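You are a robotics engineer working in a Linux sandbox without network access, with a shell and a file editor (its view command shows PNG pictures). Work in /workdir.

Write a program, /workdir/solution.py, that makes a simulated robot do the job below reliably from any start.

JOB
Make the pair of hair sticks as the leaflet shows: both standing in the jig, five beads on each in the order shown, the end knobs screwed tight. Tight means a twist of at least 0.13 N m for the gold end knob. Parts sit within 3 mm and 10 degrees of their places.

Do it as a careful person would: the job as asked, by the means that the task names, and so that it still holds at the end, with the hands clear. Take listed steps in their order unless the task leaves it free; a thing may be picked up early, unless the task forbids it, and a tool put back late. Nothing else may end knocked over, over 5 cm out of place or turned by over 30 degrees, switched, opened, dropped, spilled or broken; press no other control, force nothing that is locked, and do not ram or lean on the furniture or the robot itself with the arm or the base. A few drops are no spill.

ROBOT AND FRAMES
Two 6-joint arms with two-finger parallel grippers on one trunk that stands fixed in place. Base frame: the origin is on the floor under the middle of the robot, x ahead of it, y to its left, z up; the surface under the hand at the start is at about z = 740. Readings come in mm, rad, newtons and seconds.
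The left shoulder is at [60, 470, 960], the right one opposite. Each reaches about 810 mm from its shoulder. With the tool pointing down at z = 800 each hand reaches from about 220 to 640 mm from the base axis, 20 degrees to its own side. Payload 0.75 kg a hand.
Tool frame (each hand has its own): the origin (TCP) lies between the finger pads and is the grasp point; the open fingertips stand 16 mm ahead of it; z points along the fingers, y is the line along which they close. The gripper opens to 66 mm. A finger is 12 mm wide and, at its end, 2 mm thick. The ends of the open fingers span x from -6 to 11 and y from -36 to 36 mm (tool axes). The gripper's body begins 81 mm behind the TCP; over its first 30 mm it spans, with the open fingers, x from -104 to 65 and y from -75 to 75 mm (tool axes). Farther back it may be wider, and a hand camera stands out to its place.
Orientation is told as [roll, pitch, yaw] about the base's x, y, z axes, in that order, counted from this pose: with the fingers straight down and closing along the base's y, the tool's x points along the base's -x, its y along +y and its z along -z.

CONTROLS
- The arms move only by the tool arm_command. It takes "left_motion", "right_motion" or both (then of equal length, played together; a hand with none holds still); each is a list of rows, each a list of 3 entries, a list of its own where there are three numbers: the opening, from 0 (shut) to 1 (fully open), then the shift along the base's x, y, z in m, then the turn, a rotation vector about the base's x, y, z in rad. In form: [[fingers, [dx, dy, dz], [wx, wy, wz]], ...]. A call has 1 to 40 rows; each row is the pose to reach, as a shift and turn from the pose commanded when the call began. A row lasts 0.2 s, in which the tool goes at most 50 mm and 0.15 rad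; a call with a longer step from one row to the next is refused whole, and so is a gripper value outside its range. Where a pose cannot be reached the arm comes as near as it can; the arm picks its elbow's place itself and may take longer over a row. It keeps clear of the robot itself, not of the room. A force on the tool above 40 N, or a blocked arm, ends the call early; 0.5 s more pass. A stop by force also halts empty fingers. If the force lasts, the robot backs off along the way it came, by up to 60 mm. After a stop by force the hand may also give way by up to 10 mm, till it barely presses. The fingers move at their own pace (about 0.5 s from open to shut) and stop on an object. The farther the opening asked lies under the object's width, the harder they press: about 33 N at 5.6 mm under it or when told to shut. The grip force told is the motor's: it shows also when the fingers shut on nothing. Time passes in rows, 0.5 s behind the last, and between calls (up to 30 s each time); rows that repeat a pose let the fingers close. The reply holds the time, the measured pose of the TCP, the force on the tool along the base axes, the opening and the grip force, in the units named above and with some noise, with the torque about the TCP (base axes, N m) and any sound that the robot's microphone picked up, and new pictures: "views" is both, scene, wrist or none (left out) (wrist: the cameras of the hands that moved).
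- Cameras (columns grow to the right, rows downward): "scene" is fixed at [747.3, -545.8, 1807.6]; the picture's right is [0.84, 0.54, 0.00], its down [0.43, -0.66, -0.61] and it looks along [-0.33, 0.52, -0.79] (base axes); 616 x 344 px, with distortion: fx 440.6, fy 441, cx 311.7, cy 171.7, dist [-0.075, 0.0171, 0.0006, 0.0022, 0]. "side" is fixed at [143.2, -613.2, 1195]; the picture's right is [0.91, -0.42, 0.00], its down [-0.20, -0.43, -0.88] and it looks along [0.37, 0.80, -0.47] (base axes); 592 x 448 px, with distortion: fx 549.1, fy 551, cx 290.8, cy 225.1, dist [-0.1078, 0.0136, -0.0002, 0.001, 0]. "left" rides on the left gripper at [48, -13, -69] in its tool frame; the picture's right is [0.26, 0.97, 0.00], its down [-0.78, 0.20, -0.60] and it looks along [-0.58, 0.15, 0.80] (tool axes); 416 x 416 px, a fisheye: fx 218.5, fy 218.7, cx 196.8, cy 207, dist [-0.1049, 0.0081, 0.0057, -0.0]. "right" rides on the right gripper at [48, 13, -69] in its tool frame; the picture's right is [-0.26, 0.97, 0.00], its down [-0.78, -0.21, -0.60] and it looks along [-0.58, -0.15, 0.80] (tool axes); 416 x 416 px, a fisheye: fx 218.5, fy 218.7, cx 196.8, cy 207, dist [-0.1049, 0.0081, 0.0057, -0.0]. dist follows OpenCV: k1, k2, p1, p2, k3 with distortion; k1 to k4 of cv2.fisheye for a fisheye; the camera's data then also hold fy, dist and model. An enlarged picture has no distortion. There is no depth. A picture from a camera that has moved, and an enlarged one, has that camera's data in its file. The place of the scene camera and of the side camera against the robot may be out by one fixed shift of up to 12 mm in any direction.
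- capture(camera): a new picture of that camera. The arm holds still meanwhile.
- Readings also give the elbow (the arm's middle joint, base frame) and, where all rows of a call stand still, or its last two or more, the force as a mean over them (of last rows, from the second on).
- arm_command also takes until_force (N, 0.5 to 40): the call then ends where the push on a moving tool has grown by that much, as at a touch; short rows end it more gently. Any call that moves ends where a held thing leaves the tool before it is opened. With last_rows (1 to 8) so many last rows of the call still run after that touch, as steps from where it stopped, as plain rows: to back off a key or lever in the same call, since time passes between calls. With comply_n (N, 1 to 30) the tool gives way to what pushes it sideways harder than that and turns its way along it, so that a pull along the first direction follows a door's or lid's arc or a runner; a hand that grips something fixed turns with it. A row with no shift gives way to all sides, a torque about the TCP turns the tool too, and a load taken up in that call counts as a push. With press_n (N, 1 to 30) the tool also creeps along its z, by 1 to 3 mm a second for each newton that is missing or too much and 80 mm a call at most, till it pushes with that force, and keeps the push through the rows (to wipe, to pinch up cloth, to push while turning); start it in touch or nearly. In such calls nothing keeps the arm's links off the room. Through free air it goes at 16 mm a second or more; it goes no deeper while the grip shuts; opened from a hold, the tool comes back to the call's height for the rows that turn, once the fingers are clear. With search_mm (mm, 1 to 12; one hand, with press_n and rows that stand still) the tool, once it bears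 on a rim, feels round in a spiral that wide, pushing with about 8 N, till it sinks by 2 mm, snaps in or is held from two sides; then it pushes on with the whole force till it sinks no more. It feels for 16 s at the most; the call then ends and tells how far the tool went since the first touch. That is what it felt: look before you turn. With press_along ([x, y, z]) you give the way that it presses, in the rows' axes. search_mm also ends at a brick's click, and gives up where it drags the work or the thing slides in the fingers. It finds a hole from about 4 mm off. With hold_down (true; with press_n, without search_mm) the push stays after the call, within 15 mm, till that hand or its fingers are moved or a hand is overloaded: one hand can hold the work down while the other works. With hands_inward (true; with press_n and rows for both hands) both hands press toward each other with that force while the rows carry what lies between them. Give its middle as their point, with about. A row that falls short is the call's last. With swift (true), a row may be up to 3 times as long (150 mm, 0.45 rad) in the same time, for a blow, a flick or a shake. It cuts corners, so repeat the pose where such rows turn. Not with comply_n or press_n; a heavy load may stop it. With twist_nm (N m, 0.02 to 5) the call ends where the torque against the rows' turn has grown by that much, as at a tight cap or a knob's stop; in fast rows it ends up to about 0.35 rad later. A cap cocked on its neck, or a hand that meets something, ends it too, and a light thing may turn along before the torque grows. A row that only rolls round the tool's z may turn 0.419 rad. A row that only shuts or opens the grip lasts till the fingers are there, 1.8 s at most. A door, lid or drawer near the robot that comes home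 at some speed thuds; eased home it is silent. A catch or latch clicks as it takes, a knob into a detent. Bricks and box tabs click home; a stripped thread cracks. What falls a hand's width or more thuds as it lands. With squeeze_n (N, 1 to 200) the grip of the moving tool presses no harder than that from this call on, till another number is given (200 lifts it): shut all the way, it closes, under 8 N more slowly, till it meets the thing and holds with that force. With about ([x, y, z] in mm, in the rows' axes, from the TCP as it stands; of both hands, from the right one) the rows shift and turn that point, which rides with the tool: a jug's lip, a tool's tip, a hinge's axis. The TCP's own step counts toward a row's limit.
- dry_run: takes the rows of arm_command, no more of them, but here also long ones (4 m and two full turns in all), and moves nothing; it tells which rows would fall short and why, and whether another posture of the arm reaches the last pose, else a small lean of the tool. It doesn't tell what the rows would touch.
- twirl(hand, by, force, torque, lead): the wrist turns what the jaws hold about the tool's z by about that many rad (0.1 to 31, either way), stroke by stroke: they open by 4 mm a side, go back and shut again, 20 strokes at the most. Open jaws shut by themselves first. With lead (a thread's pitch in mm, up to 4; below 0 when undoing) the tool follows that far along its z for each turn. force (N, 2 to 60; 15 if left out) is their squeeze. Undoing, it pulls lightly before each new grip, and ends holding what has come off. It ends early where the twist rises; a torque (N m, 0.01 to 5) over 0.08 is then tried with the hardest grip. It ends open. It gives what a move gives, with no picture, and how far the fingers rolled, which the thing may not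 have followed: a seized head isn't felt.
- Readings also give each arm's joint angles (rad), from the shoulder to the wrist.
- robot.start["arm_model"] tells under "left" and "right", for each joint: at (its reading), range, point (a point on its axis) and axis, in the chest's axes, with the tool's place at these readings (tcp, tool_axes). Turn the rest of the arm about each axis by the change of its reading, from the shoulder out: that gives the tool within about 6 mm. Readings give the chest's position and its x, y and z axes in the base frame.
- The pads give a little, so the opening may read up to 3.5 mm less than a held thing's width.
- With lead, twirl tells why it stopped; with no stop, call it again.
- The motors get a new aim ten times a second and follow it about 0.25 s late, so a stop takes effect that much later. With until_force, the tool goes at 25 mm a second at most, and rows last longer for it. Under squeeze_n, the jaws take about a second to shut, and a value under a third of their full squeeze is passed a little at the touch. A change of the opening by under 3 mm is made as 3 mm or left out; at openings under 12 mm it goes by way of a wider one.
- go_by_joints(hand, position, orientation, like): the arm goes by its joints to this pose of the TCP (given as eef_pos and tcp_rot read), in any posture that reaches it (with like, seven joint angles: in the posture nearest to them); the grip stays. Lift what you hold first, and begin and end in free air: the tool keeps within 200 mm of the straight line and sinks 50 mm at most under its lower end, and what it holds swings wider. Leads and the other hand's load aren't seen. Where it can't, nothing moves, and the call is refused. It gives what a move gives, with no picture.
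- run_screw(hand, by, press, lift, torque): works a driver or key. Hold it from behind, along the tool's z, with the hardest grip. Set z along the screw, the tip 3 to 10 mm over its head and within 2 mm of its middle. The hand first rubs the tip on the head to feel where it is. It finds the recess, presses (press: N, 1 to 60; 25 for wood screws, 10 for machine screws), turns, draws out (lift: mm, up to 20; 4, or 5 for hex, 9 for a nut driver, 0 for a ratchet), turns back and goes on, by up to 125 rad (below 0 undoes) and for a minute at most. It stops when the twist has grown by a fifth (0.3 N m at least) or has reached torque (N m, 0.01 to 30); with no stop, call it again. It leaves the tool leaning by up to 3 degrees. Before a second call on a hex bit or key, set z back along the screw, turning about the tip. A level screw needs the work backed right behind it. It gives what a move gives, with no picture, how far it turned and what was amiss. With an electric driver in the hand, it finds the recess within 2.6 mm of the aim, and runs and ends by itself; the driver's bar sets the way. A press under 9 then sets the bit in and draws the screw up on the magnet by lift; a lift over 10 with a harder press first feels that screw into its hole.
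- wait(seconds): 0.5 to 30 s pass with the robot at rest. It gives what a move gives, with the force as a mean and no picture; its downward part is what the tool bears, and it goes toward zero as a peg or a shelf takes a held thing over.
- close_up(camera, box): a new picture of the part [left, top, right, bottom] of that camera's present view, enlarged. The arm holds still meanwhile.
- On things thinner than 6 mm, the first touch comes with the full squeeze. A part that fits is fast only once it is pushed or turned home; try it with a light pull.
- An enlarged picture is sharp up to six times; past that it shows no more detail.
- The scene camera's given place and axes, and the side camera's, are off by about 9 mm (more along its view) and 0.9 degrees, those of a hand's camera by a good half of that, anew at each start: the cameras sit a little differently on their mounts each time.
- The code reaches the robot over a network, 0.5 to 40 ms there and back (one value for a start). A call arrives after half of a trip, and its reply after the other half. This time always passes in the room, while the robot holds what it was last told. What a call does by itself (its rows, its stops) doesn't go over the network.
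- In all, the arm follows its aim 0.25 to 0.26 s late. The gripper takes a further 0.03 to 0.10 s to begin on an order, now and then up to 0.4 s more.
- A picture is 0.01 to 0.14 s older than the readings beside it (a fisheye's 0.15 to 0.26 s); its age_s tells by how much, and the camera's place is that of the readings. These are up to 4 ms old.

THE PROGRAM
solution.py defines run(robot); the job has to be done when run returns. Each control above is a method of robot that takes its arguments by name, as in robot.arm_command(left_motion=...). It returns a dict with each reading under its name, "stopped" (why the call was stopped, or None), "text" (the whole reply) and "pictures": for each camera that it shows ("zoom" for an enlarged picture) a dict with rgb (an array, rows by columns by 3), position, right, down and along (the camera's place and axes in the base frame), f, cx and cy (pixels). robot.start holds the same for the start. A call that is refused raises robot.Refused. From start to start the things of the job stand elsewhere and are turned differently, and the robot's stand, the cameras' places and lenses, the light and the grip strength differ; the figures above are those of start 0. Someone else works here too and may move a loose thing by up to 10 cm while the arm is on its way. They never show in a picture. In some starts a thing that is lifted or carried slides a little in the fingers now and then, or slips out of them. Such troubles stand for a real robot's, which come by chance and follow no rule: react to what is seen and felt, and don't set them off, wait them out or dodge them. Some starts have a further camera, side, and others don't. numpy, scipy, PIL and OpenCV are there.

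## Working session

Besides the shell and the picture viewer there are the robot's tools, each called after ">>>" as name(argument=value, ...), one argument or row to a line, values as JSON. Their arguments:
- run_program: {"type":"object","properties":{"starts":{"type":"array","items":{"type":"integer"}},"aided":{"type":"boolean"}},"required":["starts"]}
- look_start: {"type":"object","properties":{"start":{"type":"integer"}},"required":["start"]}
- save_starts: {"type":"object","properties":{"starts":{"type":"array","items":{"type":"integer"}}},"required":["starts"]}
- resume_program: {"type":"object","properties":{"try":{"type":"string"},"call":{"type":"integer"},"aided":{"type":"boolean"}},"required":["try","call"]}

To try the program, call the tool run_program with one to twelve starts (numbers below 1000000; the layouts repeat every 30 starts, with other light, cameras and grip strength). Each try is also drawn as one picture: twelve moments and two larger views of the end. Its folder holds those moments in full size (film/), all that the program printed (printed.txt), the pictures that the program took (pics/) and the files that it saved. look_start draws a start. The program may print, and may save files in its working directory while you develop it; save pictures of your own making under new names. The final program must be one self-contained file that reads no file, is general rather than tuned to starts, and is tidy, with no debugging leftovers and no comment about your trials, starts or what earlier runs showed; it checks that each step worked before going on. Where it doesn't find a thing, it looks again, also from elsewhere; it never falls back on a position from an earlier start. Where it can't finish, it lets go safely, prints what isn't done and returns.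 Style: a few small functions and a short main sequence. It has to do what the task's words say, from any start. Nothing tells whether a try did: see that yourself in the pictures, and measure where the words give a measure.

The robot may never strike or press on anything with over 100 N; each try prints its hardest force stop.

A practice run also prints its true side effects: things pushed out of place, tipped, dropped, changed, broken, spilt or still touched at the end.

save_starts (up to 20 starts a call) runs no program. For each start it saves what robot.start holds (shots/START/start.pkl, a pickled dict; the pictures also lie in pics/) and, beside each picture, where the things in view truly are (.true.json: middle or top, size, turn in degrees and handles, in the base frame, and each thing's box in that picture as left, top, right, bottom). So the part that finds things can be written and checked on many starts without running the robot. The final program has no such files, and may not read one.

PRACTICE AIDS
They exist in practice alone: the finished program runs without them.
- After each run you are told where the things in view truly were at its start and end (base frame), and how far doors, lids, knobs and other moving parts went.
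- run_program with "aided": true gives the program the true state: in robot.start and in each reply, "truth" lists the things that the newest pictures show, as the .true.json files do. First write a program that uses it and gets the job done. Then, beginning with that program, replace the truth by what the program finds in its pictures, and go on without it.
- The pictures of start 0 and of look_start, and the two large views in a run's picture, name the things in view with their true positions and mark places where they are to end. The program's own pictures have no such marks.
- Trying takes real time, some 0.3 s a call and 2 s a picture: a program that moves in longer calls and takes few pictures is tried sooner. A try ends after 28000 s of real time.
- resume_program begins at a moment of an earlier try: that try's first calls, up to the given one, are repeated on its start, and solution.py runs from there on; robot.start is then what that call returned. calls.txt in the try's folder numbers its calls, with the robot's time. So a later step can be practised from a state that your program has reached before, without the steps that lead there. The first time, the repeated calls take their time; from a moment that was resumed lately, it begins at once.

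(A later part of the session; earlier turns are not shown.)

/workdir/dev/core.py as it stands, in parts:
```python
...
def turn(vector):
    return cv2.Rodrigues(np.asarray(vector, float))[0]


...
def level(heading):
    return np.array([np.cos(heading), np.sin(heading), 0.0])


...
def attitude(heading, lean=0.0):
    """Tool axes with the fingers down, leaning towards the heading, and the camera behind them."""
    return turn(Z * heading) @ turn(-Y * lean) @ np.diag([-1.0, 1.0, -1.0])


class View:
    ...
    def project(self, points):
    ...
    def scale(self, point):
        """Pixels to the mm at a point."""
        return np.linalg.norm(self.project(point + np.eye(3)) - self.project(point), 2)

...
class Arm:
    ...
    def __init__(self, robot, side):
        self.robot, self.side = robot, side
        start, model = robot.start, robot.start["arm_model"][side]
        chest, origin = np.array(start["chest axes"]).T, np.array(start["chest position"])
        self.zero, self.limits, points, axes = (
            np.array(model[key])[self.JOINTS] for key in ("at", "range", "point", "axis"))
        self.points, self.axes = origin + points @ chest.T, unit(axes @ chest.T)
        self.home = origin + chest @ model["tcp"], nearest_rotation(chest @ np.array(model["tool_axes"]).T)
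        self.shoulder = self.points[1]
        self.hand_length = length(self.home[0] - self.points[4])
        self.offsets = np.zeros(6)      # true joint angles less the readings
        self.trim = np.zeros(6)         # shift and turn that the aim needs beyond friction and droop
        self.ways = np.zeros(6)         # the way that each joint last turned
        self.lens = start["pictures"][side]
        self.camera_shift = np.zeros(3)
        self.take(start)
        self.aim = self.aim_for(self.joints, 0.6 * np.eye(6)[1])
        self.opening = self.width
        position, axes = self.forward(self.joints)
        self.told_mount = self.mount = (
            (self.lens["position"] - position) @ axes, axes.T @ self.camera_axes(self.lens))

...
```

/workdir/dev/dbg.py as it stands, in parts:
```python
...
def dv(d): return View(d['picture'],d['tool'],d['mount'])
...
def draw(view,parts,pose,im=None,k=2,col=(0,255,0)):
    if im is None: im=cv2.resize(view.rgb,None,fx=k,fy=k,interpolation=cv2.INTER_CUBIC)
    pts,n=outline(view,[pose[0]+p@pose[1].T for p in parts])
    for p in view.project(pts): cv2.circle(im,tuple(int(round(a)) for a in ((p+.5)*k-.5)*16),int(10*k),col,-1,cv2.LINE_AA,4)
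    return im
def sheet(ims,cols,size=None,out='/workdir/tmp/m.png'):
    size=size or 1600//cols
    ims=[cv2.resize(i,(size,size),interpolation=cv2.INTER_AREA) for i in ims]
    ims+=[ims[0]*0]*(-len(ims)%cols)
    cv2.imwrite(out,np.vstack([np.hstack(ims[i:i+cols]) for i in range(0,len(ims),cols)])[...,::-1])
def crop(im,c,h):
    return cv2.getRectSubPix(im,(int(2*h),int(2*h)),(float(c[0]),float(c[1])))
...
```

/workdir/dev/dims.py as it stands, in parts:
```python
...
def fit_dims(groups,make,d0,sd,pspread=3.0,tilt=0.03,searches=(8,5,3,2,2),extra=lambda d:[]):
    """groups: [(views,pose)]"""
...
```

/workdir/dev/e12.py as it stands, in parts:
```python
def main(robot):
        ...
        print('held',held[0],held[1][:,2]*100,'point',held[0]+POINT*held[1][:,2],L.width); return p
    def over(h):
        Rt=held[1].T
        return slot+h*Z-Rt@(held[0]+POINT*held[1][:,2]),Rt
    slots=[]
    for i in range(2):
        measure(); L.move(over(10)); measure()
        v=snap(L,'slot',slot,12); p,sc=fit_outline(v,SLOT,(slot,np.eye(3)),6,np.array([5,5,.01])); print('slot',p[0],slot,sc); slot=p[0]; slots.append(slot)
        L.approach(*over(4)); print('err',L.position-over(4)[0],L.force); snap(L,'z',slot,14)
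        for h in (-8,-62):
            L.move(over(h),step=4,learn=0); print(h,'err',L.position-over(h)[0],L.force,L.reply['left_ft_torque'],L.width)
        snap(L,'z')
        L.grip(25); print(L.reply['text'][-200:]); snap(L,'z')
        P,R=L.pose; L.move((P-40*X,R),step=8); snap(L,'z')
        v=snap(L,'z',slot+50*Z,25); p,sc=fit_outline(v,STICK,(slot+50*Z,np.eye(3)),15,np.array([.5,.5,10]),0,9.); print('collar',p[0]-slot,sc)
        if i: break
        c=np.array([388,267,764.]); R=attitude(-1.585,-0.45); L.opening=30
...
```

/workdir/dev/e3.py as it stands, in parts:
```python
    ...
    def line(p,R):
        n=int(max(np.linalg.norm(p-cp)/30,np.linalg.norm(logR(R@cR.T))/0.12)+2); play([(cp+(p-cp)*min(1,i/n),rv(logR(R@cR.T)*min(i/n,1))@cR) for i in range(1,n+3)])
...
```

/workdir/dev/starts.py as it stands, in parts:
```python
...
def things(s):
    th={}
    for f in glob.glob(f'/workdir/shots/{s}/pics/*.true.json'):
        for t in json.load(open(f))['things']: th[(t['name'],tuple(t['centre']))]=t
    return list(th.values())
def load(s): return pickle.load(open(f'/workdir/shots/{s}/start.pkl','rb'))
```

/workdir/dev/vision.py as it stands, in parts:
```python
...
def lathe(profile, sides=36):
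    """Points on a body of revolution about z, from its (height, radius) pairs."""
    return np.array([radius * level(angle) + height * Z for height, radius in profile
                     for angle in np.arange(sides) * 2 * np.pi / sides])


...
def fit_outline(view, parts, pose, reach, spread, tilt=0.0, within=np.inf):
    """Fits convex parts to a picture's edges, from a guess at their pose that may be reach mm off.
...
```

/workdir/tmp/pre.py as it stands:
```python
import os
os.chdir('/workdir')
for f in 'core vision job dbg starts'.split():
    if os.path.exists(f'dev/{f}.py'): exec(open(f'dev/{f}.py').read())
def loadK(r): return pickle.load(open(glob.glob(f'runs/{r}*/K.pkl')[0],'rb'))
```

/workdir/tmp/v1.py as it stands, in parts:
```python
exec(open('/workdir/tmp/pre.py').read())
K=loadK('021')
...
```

View /workdir/tmp/m.png

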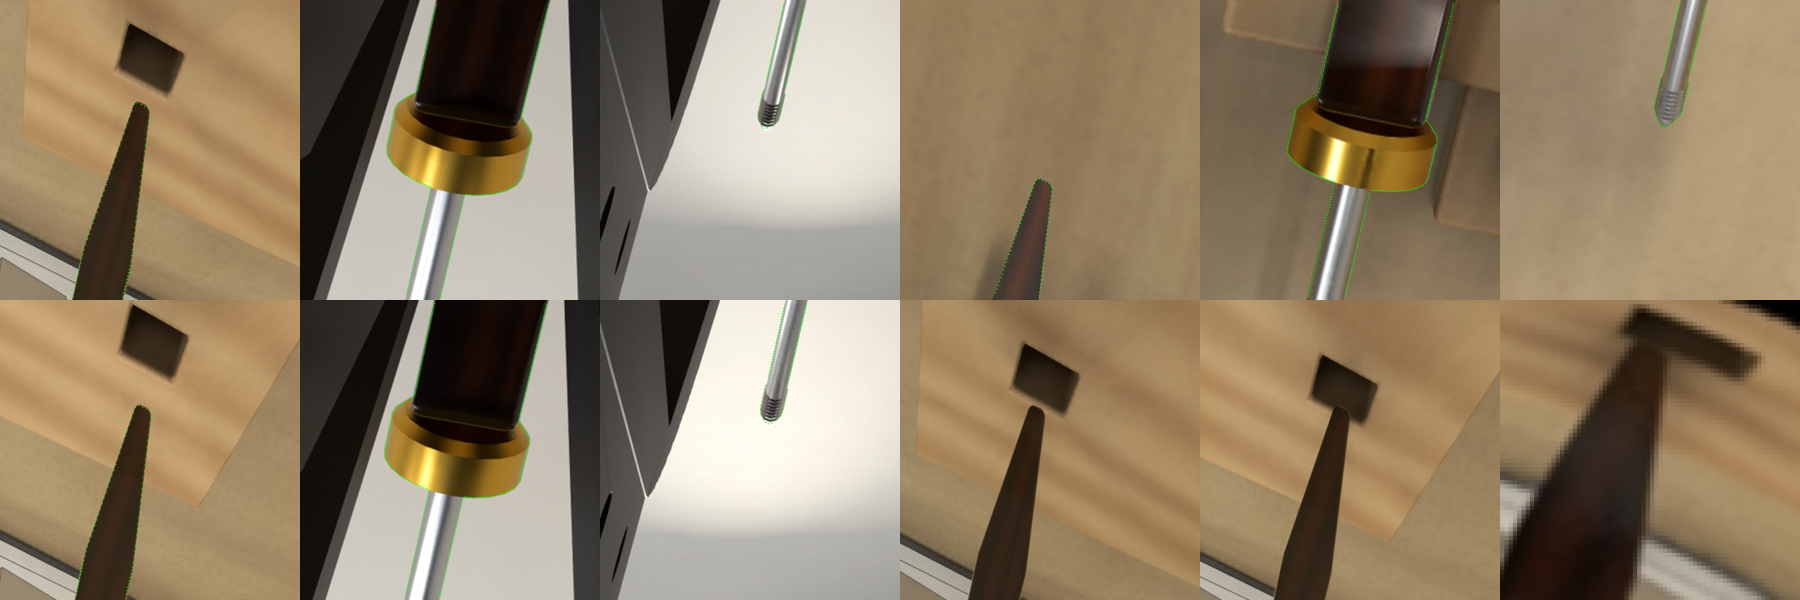

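```bash
cd /workdir
cat > tmp/v5.py <<'EOF'
exec(open('/workdir/tmp/pre.py').read())
im=np.full((1500,1800,3),255,np.uint8)
for s in range(30):
    T=things(s); mid=np.mean([t['centre'] for t in T if 'stick' in t['name']],0)
    pins=[mid[:2]+[60,-222+d] for d in (-40,40)]
    B=[t for t in T if 'bead' in t['name'] and 'tray' not in t['name'] and 'orange' not in t['name'] and 'green' not in t['name']]
    C=np.array([t['centre'][:2] for t in B]); tray=[t for t in T if 'tray' in t['name']][0]
    lf=[t for t in T if 'leaflet' in t['name']]
    other=set(t['name'] for t in T if not any(k in t['name'] for k in ('bead','stick','knob','leaflet')))
    print(s,mid[:2],'tray',tray['centre'][:2],tray['yaw'],'reach %.0f..%.0f'%(np.linalg.norm(C-[60,-470],axis=1).min(),np.linalg.norm(C-[60,-470],axis=1).max()),'pin %.0f'%min(np.linalg.norm(C-p,axis=1).min() for p in pins),len(B),(lf[0]['centre'],lf[0]['size'],lf[0]['yaw']) if lf else '',other or '')
    o=np.array([(s%6)*300+150,(s//6)*300+290]); P=lambda p:tuple(int(a) for a in o+np.array([-(p[1]-40),-(p[0]-100)])*0.36)
    def box(c,w,h,yaw,col):
        u=level(np.radians(yaw))[:2]; v=np.array([-u[1],u[0]]); cv2.polylines(im,[np.array([P(np.array(c[:2])+a*u*w/2+b*v*h/2) for a,b in ((1,1),(1,-1),(-1,-1),(-1,1))])],True,col)
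    box(tray['centre'],210,170,tray['yaw'],(0,0,0)); box(mid+[60,-222,0],40,120,0,(0,90,200)); box(mid+[0,20,0],70,110,0,(0,90,200))
    for l in lf: box(l['centre'],l['size'][0],l['size'][1],l['yaw'],(0,160,0))
    for c in C: cv2.circle(im,P(c),3,(200,0,200),-1)
    for t in T:
        if 'knob' in t['name']: cv2.circle(im,P(t['centre']),3,(0,180,220),-1)
    cv2.circle(im,P([240,70]),4,(0,0,255),1); cv2.putText(im,str(s),P([750,400]),0,.5,(0,0,0))
cv2.imwrite('tmp/m.png',im)
EOF
python3 tmp/v5.py
```

```text
0 [412. 302.] tray [412.0, -121.0] -116.0 reach 416..578 pin 107 10  
1 [462. 302.] tray [446.0, -200.0] -115.0 reach 386..555 pin 181 10  
2 [362. 302.] tray [387.0, -147.0] -82.0 reach 380..541 pin 112 10  
3 [362. 302.] tray [380.0, -201.0] -89.0 reach 336..501 pin 171 10  
4 [412. 352.] tray [394.0, -122.0] -75.0 reach 405..561 pin 141 10  
5 [412. 302.] tray [482.0, -192.0] -88.0 reach 428..585 pin 171 10  
6 [362. 402.] tray [406.0, -90.0] -109.0 reach 431..597 pin 154 10  
7 [362. 302.] tray [348.0, -188.0] -110.0 reach 320..488 pin 175 10  
8 [312. 352.] tray [361.0, -160.0] -117.0 reach 353..513 pin 167 10  
9 [312. 402.] tray [338.0, -73.0] -113.0 reach 409..564 pin 140 10  
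10 [362. 302.] tray [378.0, -207.0] -110.0 reach 328..498 pin 178 10  
11 [362. 302.] tray [344.0, -135.0] -102.0 reach 355..524 pin 119 10  
12 [362. 302.] tray [410.0, -163.0] -65.0 reach 402..534 pin 120 10  
13 [362. 302.] tray [395.0, -192.0] -81.0 reach 359..514 pin 156 10  Traceback (most recent call last):
  File "/workdir/tmp/v5.py", line 7, in <module>
    C=np.array([t['centre'][:2] for t in B]); tray=[t for t in T if 'tray' in t['name']][0]
                                                   ~~~~~~~~~~~~~~~~~~~~~~~~~~~~~~~~~~~~~^^^
IndexError: list index out of range
```

View /workdir/tmp/m.png

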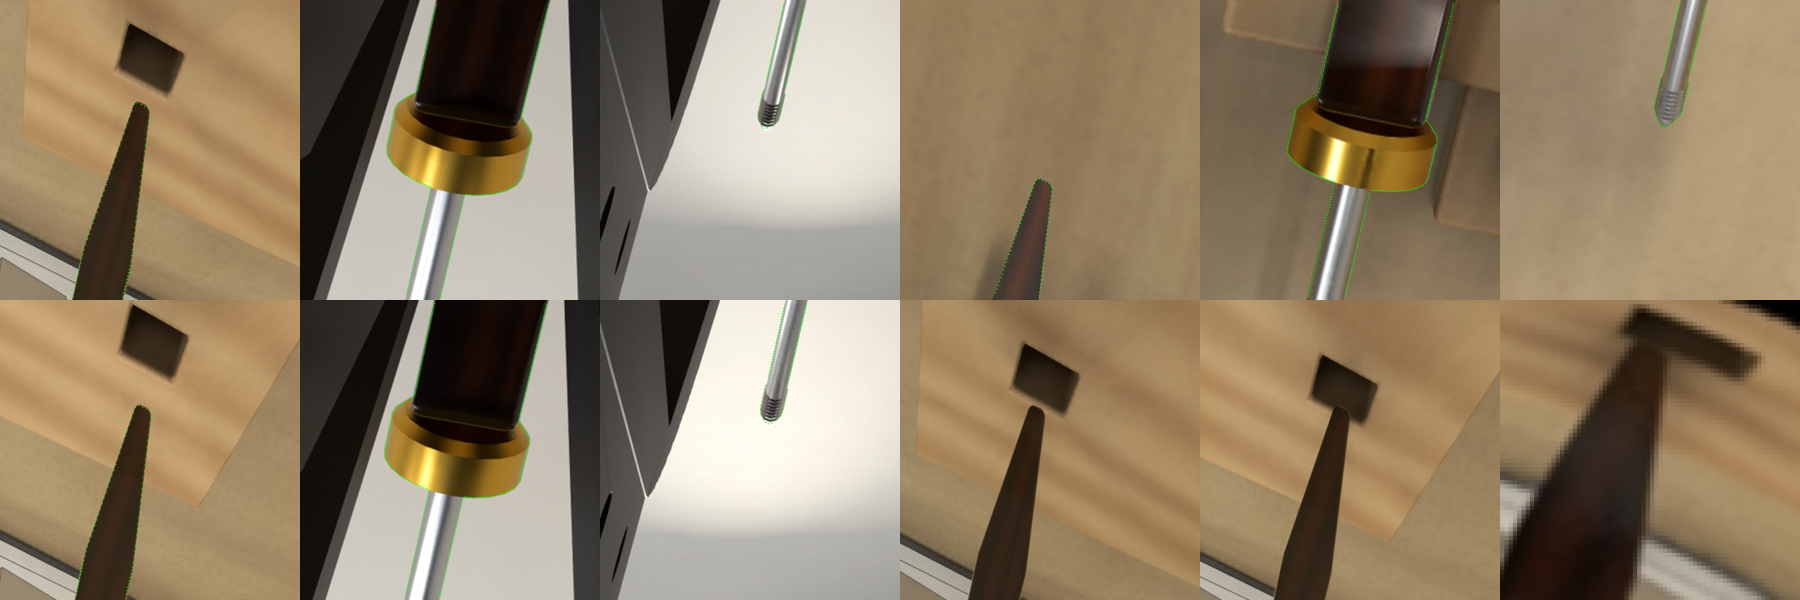

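View /workdir/runs/020_start0/film.png

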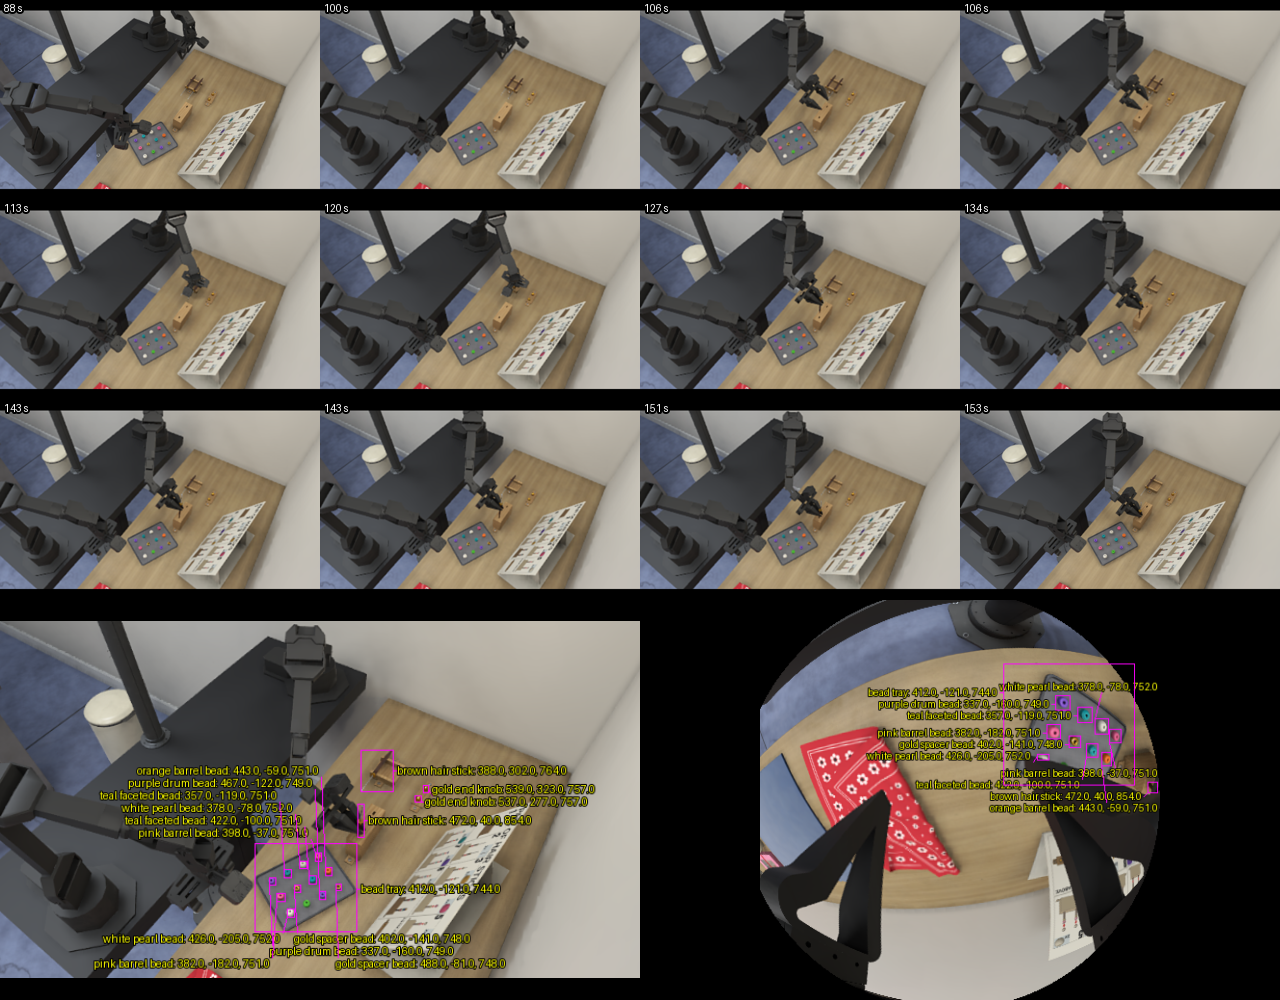

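```bash
cd /workdir && cat > tmp/v5.py <<'EOF'
exec(open('/workdir/tmp/pre.py').read())
ims=[]
for s in range(30):
    T=things(s); mid=np.mean([t['centre'] for t in T if 'stick' in t['name']],0)
    pins=[mid[:2]+[60,-222+d] for d in (-40,40)]
    B=[t for t in T if 'bead' in t['name'] and 'tray' not in t['name'] and 'orange' not in t['name'] and 'green' not in t['name']]
    C=np.array([t['centre'][:2] for t in B]); lf=[t for t in T if 'leaflet' in t['name']]
    if s>13: print(s,mid[:2],'reach %.0f..%.0f'%(np.linalg.norm(C-[60,-470],axis=1).min(),np.linalg.norm(C-[60,-470],axis=1).max()),'pin %.0f'%min(np.linalg.norm(C-p,axis=1).min() for p in pins),len(B),(lf[0]['centre'],lf[0]['size'],lf[0]['yaw']) if lf else '')
    p=load(s)['pictures']['scene']
    yy,xx=np.meshgrid(np.arange(550,-450,-3.4),np.arange(800,100,-3.4)); P=np.dstack([xx,yy,xx*0+740]).reshape(-1,3)
    Rm=np.array([p['right'],p['down'],p['along']]); loc=(P-p['position'])@Rm.T
    uv=cv2.projectPoints(loc,np.zeros(3),np.zeros(3),np.array([[p['f'],0,p['cx']],[0,p.get('fy',p['f']),p['cy']],[0,0,1]]),np.array(p['dist']))[0].reshape(*xx.shape,2)
    im=cv2.remap(p['rgb'],np.float32(uv),None,cv2.INTER_CUBIC)
    Q=lambda x,y:(int((550-y)/3.4),int((800-x)/3.4))
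    for x in (200,300): cv2.line(im,Q(x,550),Q(x,500),(0,255,0))
    for c in ((60,470),(60,-470)): cv2.circle(im,Q(*c),int(660/3.4),(0,255,0))
    for q in pins: cv2.circle(im,Q(*q),2,(255,0,0),-1)
    cv2.putText(im,str(s),(3,14),0,.5,(255,0,0)); ims.append(im)
cv2.imwrite('tmp/m.png',np.vstack([np.hstack(ims[i:i+6]) for i in range(0,30,6)])[...,::-1])
EOF
python3 tmp/v5.py
```

```text
14 [362. 302.] reach 380..530 pin 95 10 
15 [462. 302.] reach 437..595 pin 108 10 
16 [362. 302.] reach 378..513 pin 156 10 
17 [362. 302.] reach 389..544 pin 101 10 
18 [412. 352.] reach 408..576 pin 183 10 
19 [312. 402.] reach 374..543 pin 161 10 
20 [412. 402.] reach 489..659 pin 93 10 
21 [362. 302.] reach 344..514 pin 155 10 
22 [412. 302.] reach 396..566 pin 134 10 
23 [462. 302.] reach 410..575 pin 119 10 
24 [312. 352.] reach 346..505 pin 145 10 
25 [462. 302.] reach 404..572 pin 150 10 
26 [362. 302.] reach 381..532 pin 109 10 
27 [362. 352.] reach 391..552 pin 145 10 
28 [362. 302.] reach 405..547 pin 152 10 
29 [312. 302.] reach 345..495 pin 117 10 
```

View /workdir/tmp/m.png

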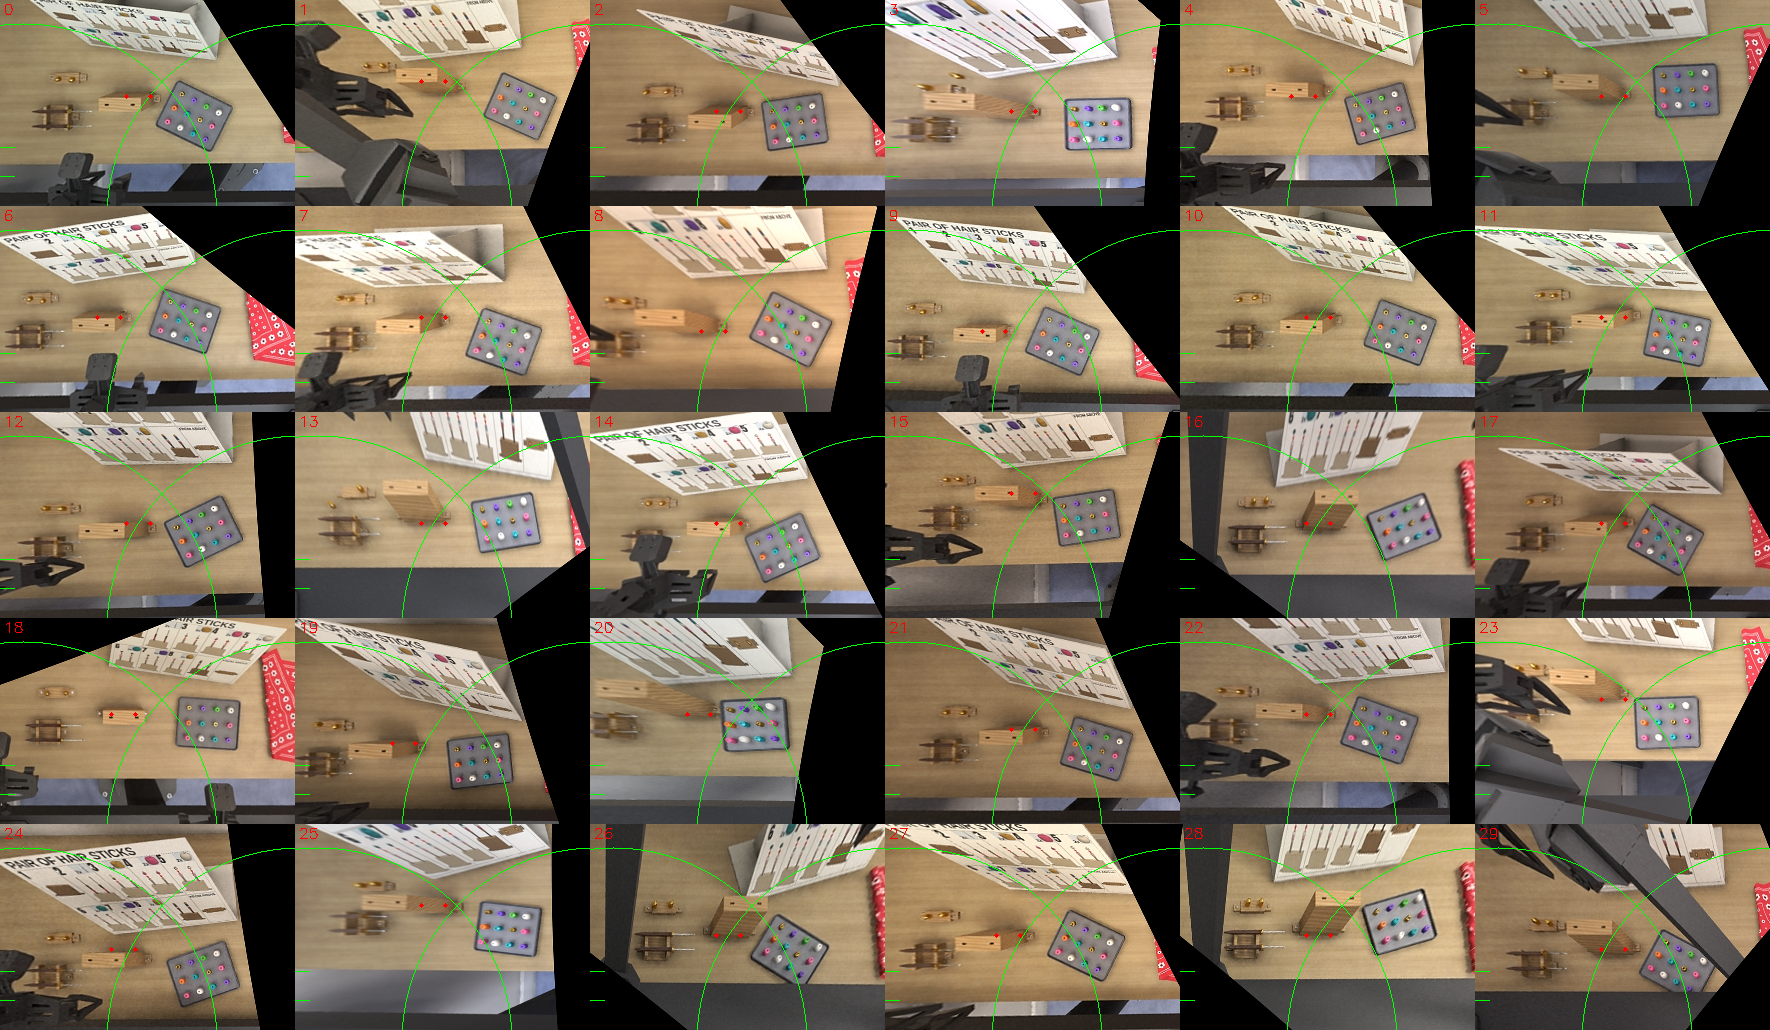

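```bash
cd /workdir && cat > tmp/v6.py <<'EOF'
exec(open('/workdir/tmp/pre.py').read())
import collections
D=collections.defaultdict(list)
for s in range(30):
    st=load(s)
    for cam in ('right','left'):
        im=st['pictures'][cam]['rgb']; T=json.load(open(glob.glob(f'shots/{s}/pics/*{cam}.true.json')[0]))['things']
        hsv=cv2.cvtColor(im,cv2.COLOR_RGB2HSV_FULL).reshape(-1,3); px=im.reshape(-1,3).astype(float)
        m=(hsv[:,0]>10)&(hsv[:,0]<45)&(hsv[:,1]>50)&(hsv[:,2]>70); wood=np.median(px[m],0)
        D['wood'].append((wood,wood))
        for t in T:
            if not('bead' in t['name'] or 'knob' in t['name']): continue
            l,tp,r,b=t['box']
            if r-l<9 or b-tp<9: continue
            if 'tray' in t['name']:
                p=im[tp:b,l:r].reshape(-1,3).astype(float); p=p[(p[:,2]>p[:,0]*0.85)&(p.sum(1)>200)]
            else:
                w,h=(r-l)/4,(b-tp)/4; p=im[int(tp+h):int(b-h)+1,int(l+w):int(r-w)+1].reshape(-1,3).astype(float)
            if len(p): D[t['name']].append((np.median(p,0),wood))
im=np.full((800,1600,3),255,np.uint8)
for k,v in D.items():
    c=np.array([a for a,b in v]); w=np.array([b for a,b in v])
    f=lambda c:np.c_[np.log((c[:,0]+10)/(c[:,1]+10)),np.log((c[:,2]+10)/(c[:,1]+10))]
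    a=f(c); n=a-f(w)+f(np.array([d[0] for d in D['wood']])).mean(0)
    print(k,len(v),np.median(c,0),np.median(a,0),a.std(0),n.std(0),'bright',np.percentile(np.log(c.sum(1)/w.sum(1)),[5,50,95]))
    for o,q in ((0,a),(800,n)):
        for p,cc in zip(q,c): cv2.circle(im,(int(o+450+p[0]*200),int(300-p[1]*200)),3,tuple(int(x*.85) for x in cc[::-1]),-1)
cv2.imwrite('tmp/m.png',im)
EOF
python3 tmp/v6.py
```

```text
Traceback (most recent call last):
  File "/workdir/tmp/v6.py", line 13, in <module>
    l,tp,r,b=t['box']
             ~^^^^^^^
KeyError: 'box'
```

View /workdir/tmp/m.png

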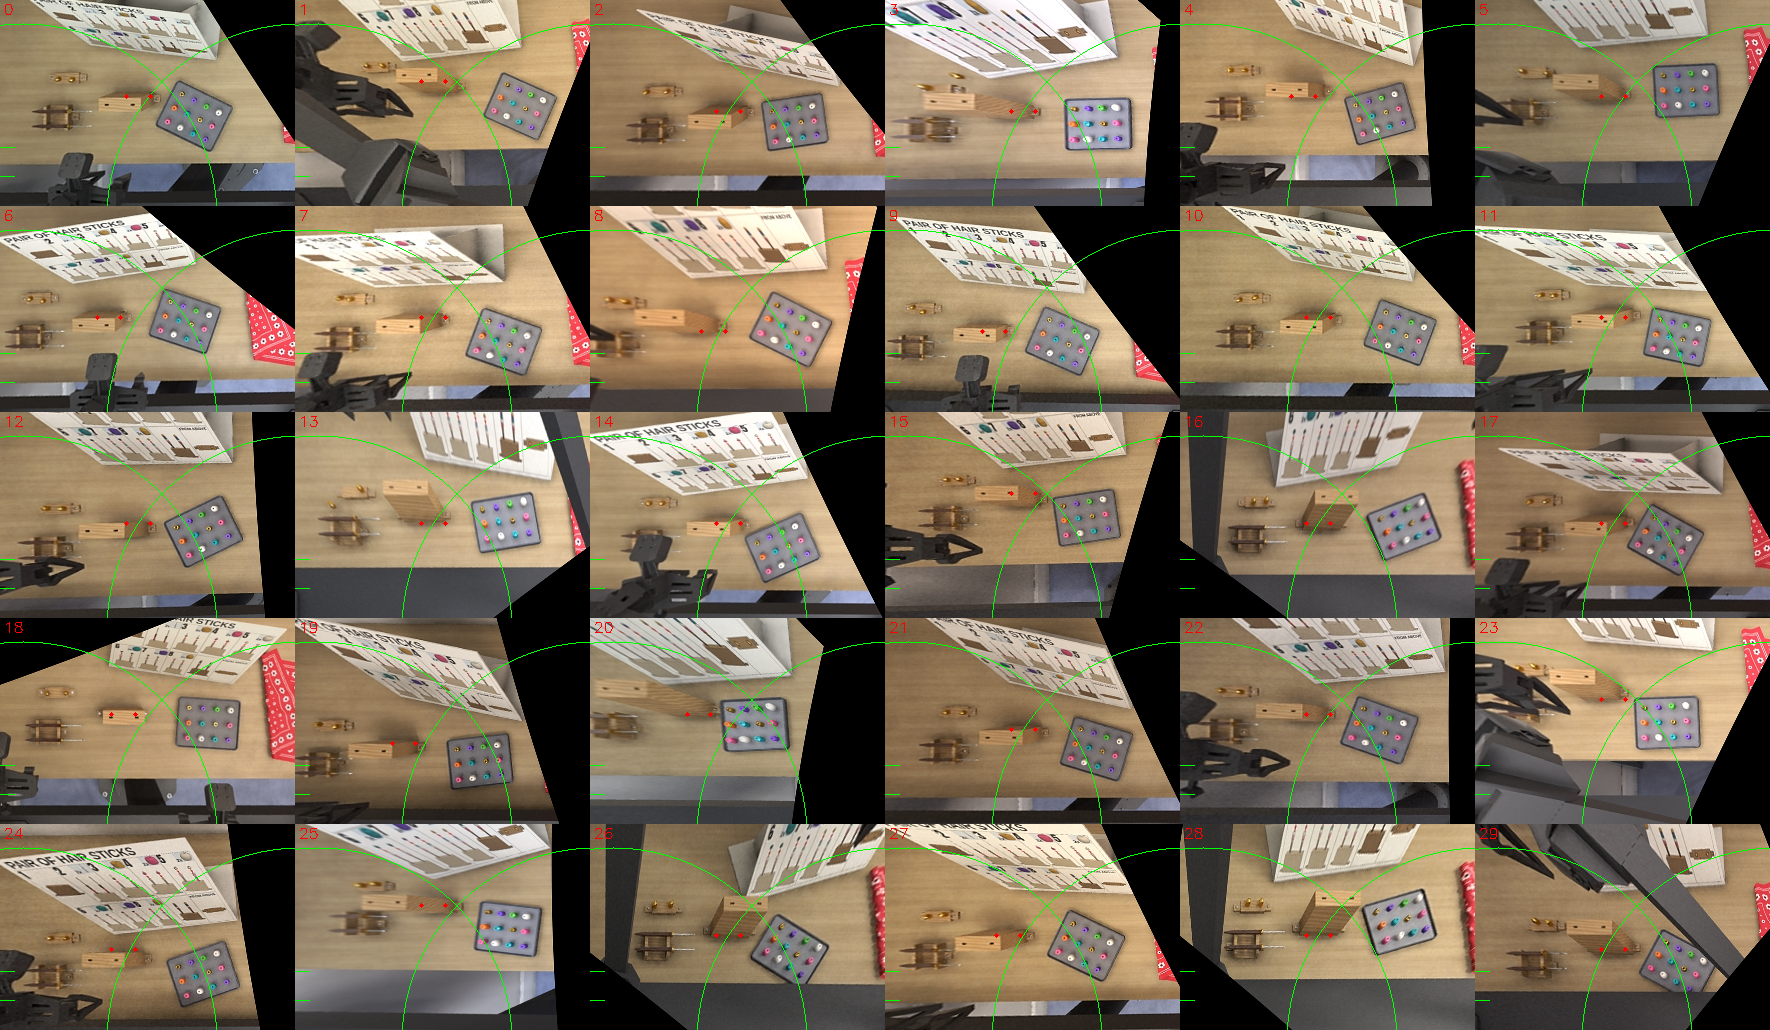

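```bash
cd /workdir && sed -i "s/if not('bead' in t\['name'\] or 'knob' in t\['name'\]): continue/if 'box' not in t or not('bead' in t['name'] or 'knob' in t['name']): continue/; s/r-l<9 or b-tp<9/r-l<7 or b-tp<7/; s/(800,1600,3)/(560,1600,3)/; s/int(300-p\[1\]\*200)/int(200-p[1]*200)/" tmp/v6.py && python3 tmp/v6.py
```

```text
wood 60 [164. 140. 105.] [ 0.15 -0.27] [0.04 0.03] [0. 0.] bright [0. 0. 0.]
gold spacer bead 87 [161. 141.  88.] [ 0.15 -0.44] [0.06 0.2 ] [0.06 0.2 ] bright [-6.02 -0.04  0.11]
pink barrel bead 96 [200.75 113.   143.  ] [0.54 0.24] [0.18 0.09] [0.19 0.08] bright [ nan 0.07 0.23]
white pearl bead 87 [216. 209. 201.] [ 0.03 -0.04] [0.03 0.03] [0.02 0.02] bright [ nan 0.36 0.54]
teal faceted bead 101 [ 63. 147. 153.] [-0.69  0.02] [0.33 0.03] [0.32 0.02] bright [  nan -0.13  0.02]
purple drum bead 84 [123.75  93.   173.  ] [0.28 0.58] [0.11 0.21] [0.12 0.2 ] bright [  nan -0.07  0.08]
gold end knob 71 [146.5 104.   43. ] [ 0.31 -0.75] [0.05 0.14] [0.04 0.14] bright [-0.59 -0.32 -0.15]
orange barrel bead 55 [204.5 122.   76. ] [ 0.48 -0.42] [0.13 0.14] [0.13 0.15] bright [-0.26 -0.04  0.1 ]
bead tray 32 [133.5 129.5 133.5] [0.02 0.02] [0.03 0.03] [0.02 0.01] bright [-0.17 -0.11 -0.  ]
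green faceted bead 2 [ 66.5  113.75  52.25] [-0.37 -0.55] [0.19 0.25] [0.19 0.26] bright [-1.52 -0.88 -0.24]/workdir/tmp/v6.py:25: RuntimeWarning: divide by zero encountered in log
  print(k,len(v),np.median(c,0),np.median(a,0),a.std(0),n.std(0),'bright',np.percentile(np.log(c.sum(1)/w.sum(1)),[5,50,95]))
numpy/lib/_function_base_impl.py:4671: RuntimeWarning: invalid value encountered in subtract
  diff_b_a = subtract(b, a)
```

```bash
cd /workdir && cat > tmp/v7.py <<'EOF'
exec(open('/workdir/tmp/pre.py').read()); exec(open('dev/dims.py').read())
Ks=[pickle.load(open(f'runs/015_start{s}/K.pkl','rb')) for s in (0,4,13)]
SH=[0,.35,.6,.8,.92,1]
dims={'gold':(9,7.5),'pink':(14,9),'white':(16,10),'teal':(14,9),'purple':(11,8)}
ims=[]
for name,(h,r) in dims.items():
    def make(d): 
        pr=[(s*h/2,rr) for s,rr in zip(SH,[r,*d])]; return [lathe([(-z,rr) for z,rr in pr[:0:-1]]+pr,24)]
    d0=r*np.array([.98,.93,.86,.78,.7]); G=[]
    for K in Ks:
        for t,f,z in K['bead']:
            if name in t['name']:
                v=dv(z); p,sc=fit_outline(v,make(d0),(np.array(t['centre']),np.eye(3)),16,10.0)
                if sc>.3: G.append(([v],p))
    d,poses,q=fit_dims(G,make,d0,[.6]*5,pspread=5,tilt=1e-4,searches=(8,5,3,3,2,2))
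    print(name,d,q,[p[0][2].round(1) for p in poses])
    for g,p in zip(G,poses):
        v=g[0][0]; im=draw(v,make(d),p); ims.append(crop(im,v.project(p[0])*2,13*v.scale(p[0])*2))
        m=np.zeros(v.rgb.shape[:2],np.uint8); cv2.fillConvexPoly(m,cv2.convexHull(np.int32(v.project(p[0]+make(d)[0]*.85))),1); c=np.median(v.rgb[m>0],0); print('   ',c,np.log((c[[0,2]]+10)/(c[1]+10)))
    ims+=[ims[0]*0]*(-len(ims)%3)
def make(d):
    r,z0,r1,r2,r3,r4=d; return [lathe([(-9,r-.5),(-8.5,r),(z0,r),(z0+(9-z0)*.35,r1),(z0+(9-z0)*.65,r2),(z0+(9-z0)*.85,r3),(z0+(9-z0)*.97,r4),(9,.5)],24)]
d0=[7.8,0,7.2,5.9,4.1,1.9]; G=[]
for K in Ks:
    for c,f,z in K['knob']:
        v=dv(z); p,sc=fit_outline(v,make(d0),(c,np.eye(3)),16,10.0)
        if c[2]>755: G.append(([v],p))
d,poses,q=fit_dims(G,make,d0,[.2,2,.6,.6,.6,.6],pspread=5,tilt=1e-4,searches=(12,8,5,3,3,2,2)); print(d,q,[p[0][2].round(1) for p in poses])
for g,p in list(zip(G,poses))[::2]:
    v=g[0][0]; im=draw(v,make(d),p); ims.append(crop(im,v.project(p[0])*2,13*v.scale(p[0])*2))
sheet(ims,6,300)
EOF
python3 tmp/v7.py
```

```text
gold [7.35 7.3  6.49 5.84 5.25] 0.7952522255192879 [np.float64(752.5), np.float64(751.4), np.float64(752.5)]
    [220. 168.  54.] [ 0.26 -1.02]
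    [253. 205.  68.] [ 0.2  -1.01]
    [202. 152.  52.] [ 0.27 -0.96]
pink [8.82 8.68 7.9  7.22 6.3 ] 0.9145496535796767 [np.float64(755.1), np.float64(754.0), np.float64(754.6)]
    [254. 122. 177.] [0.69 0.35]
    [255. 167. 231.] [0.4  0.31]
    [252. 122. 175.] [0.69 0.34]
white [9.99 9.05 8.09 7.11 6.41] 0.9436936936936937 [np.float64(752.5), np.float64(753.0), np.float64(751.8)]
    [254. 254. 253.] [ 0. -0.]
    [255. 255. 255.] [0. 0.]
    [253. 252. 247.] [ 0.   -0.02]
teal [9.09 8.74 7.53 6.77 6.2 ] 0.7764127764127764 [np.float64(753.2), np.float64(751.7), np.float64(751.6)]
    [ 50. 173. 180.] [-1.12  0.04]
    [ 89. 254. 254.] [-0.98  0.  ]
    [ 53. 183. 195.] [-1.12  0.06]
purple [7.84 7.8  6.96 6.23 5.6 ] 0.7802197802197802 [np.float64(752.9), np.float64(752.6), np.float64(752.4)]
    [169. 114. 251.] [0.37 0.74]
    [201. 126. 254.] [0.44 0.66]
    [157. 103. 234.] [0.39 0.77]
[8.09 0.39 6.64 4.96 3.58 1.9 ] 0.9111842105263158 [np.float64(755.5), np.float64(755.5), np.float64(755.3), np.float64(755.3), np.float64(756.5)]
```

View /workdir/tmp/m.png

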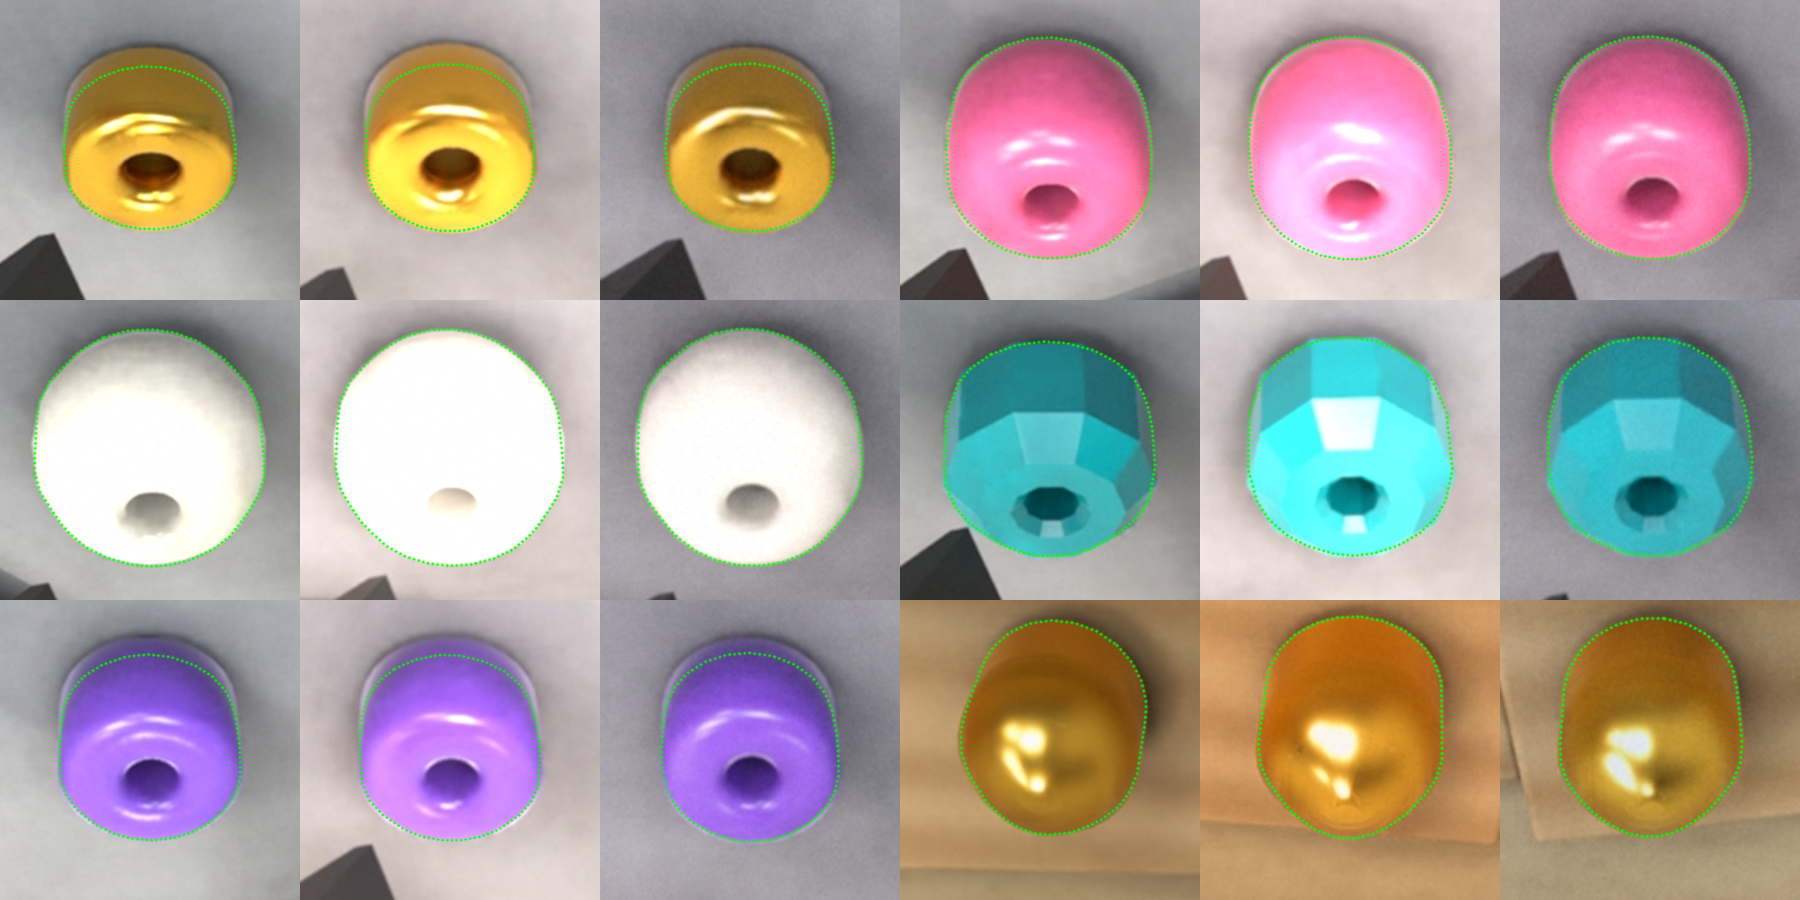

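```bash
cd /workdir && cat > tmp/v7.py <<'EOF'
exec(open('/workdir/tmp/pre.py').read()); exec(open('dev/dims.py').read())
Ks=[pickle.load(open(f'runs/015_start{s}/K.pkl','rb')) for s in (0,4,13)]
dims={'gold':(9,7.5,[3.7,6.7]),'pink':(14,9,[4.5,7]),'white':(16,10,[3,6.4]),'teal':(14,9,[3.8,6.2]),'purple':(11,8,[4.3,7])}
ims=[]
for name,(h,r,d0) in dims.items():
    def make(d): 
        pr=[(d[0],r),(h/2,d[1])]; return [lathe([(-z,rr) for z,rr in pr]+pr,10 if name=='teal' else 32)]
    G=[]
    for K in Ks:
        for t,f,z in K['bead']:
            if name in t['name']:
                v=dv(z); p,sc=fit_outline(v,make(d0),(np.array(t['centre']),turn(Z*np.radians(t['yaw']))),16,10.0,np.array([0,0,.1]))
                G.append(([v],p))
    d,poses,q=fit_dims(G,make,d0,[.6]*2,pspread=5,tilt=np.array([1e-4,1e-4,.1]),searches=(8,5,3,3,2,2))
    print(name,d,q,[float((p[0][2]-h/2).round(1)) for p in poses])
    for g,p in zip(G,poses):
        v=g[0][0]; im=draw(v,make(d),p); hole=[lathe([(h/2-1.0,2.5)])]
        ph,sc=fit_outline(v,hole,p,.6,np.array([.01,.01,2])); print('  hole',ph[0]-p[0],sc); draw(v,hole,ph,im); draw(v,[lathe([(h/2,3.6)])],p,im)
        ims.append(crop(im,v.project(p[0])*2,13*v.scale(p[0])*2))
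sheet(ims,6,280)
EOF
python3 tmp/v7.py
```

```text
gold [3.91 7.02] 0.9189944134078212 [745.3, 744.7, 744.5]
  hole [-0.    0.    0.42] 0.96875
  hole [-0.    0.    0.34] 0.9696969696969697
  hole [ 0.   -0.    0.37] 0.96875
pink [4.55 7.12] 0.868663594470046 [745.6, 744.0, 744.5]
  hole [0.  0.  0.6] 0.9375
  hole [ 0.   -0.    0.72] 0.9705882352941176
  hole [ 0.   -0.    0.73] 0.9393939393939394
white [2.9  6.83] 0.7155756207674944 [744.3, 744.7, 743.7]
  hole [0.   0.   0.55] 0.7878787878787878
  hole [0.   0.   0.59] 0.3939393939393939
  hole [ 0.   -0.    0.62] 0.625
teal [3.75 6.15] 0.6553398058252428 [747.9, 746.6, 746.7]
  hole [-0.    0.   -0.38] 0.45454545454545453
  hole [-0.  -0.  -0.6] 0.42424242424242425
  hole [-0.   -0.   -0.47] 0.45454545454545453
purple [4.2  7.04] 0.9376623376623376 [746.1, 745.7, 745.1]
  hole [0.   0.   0.67] 0.9393939393939394
  hole [ 0.   -0.    0.72] 0.8823529411764706
  hole [0.   0.   0.77] 0.9375
```

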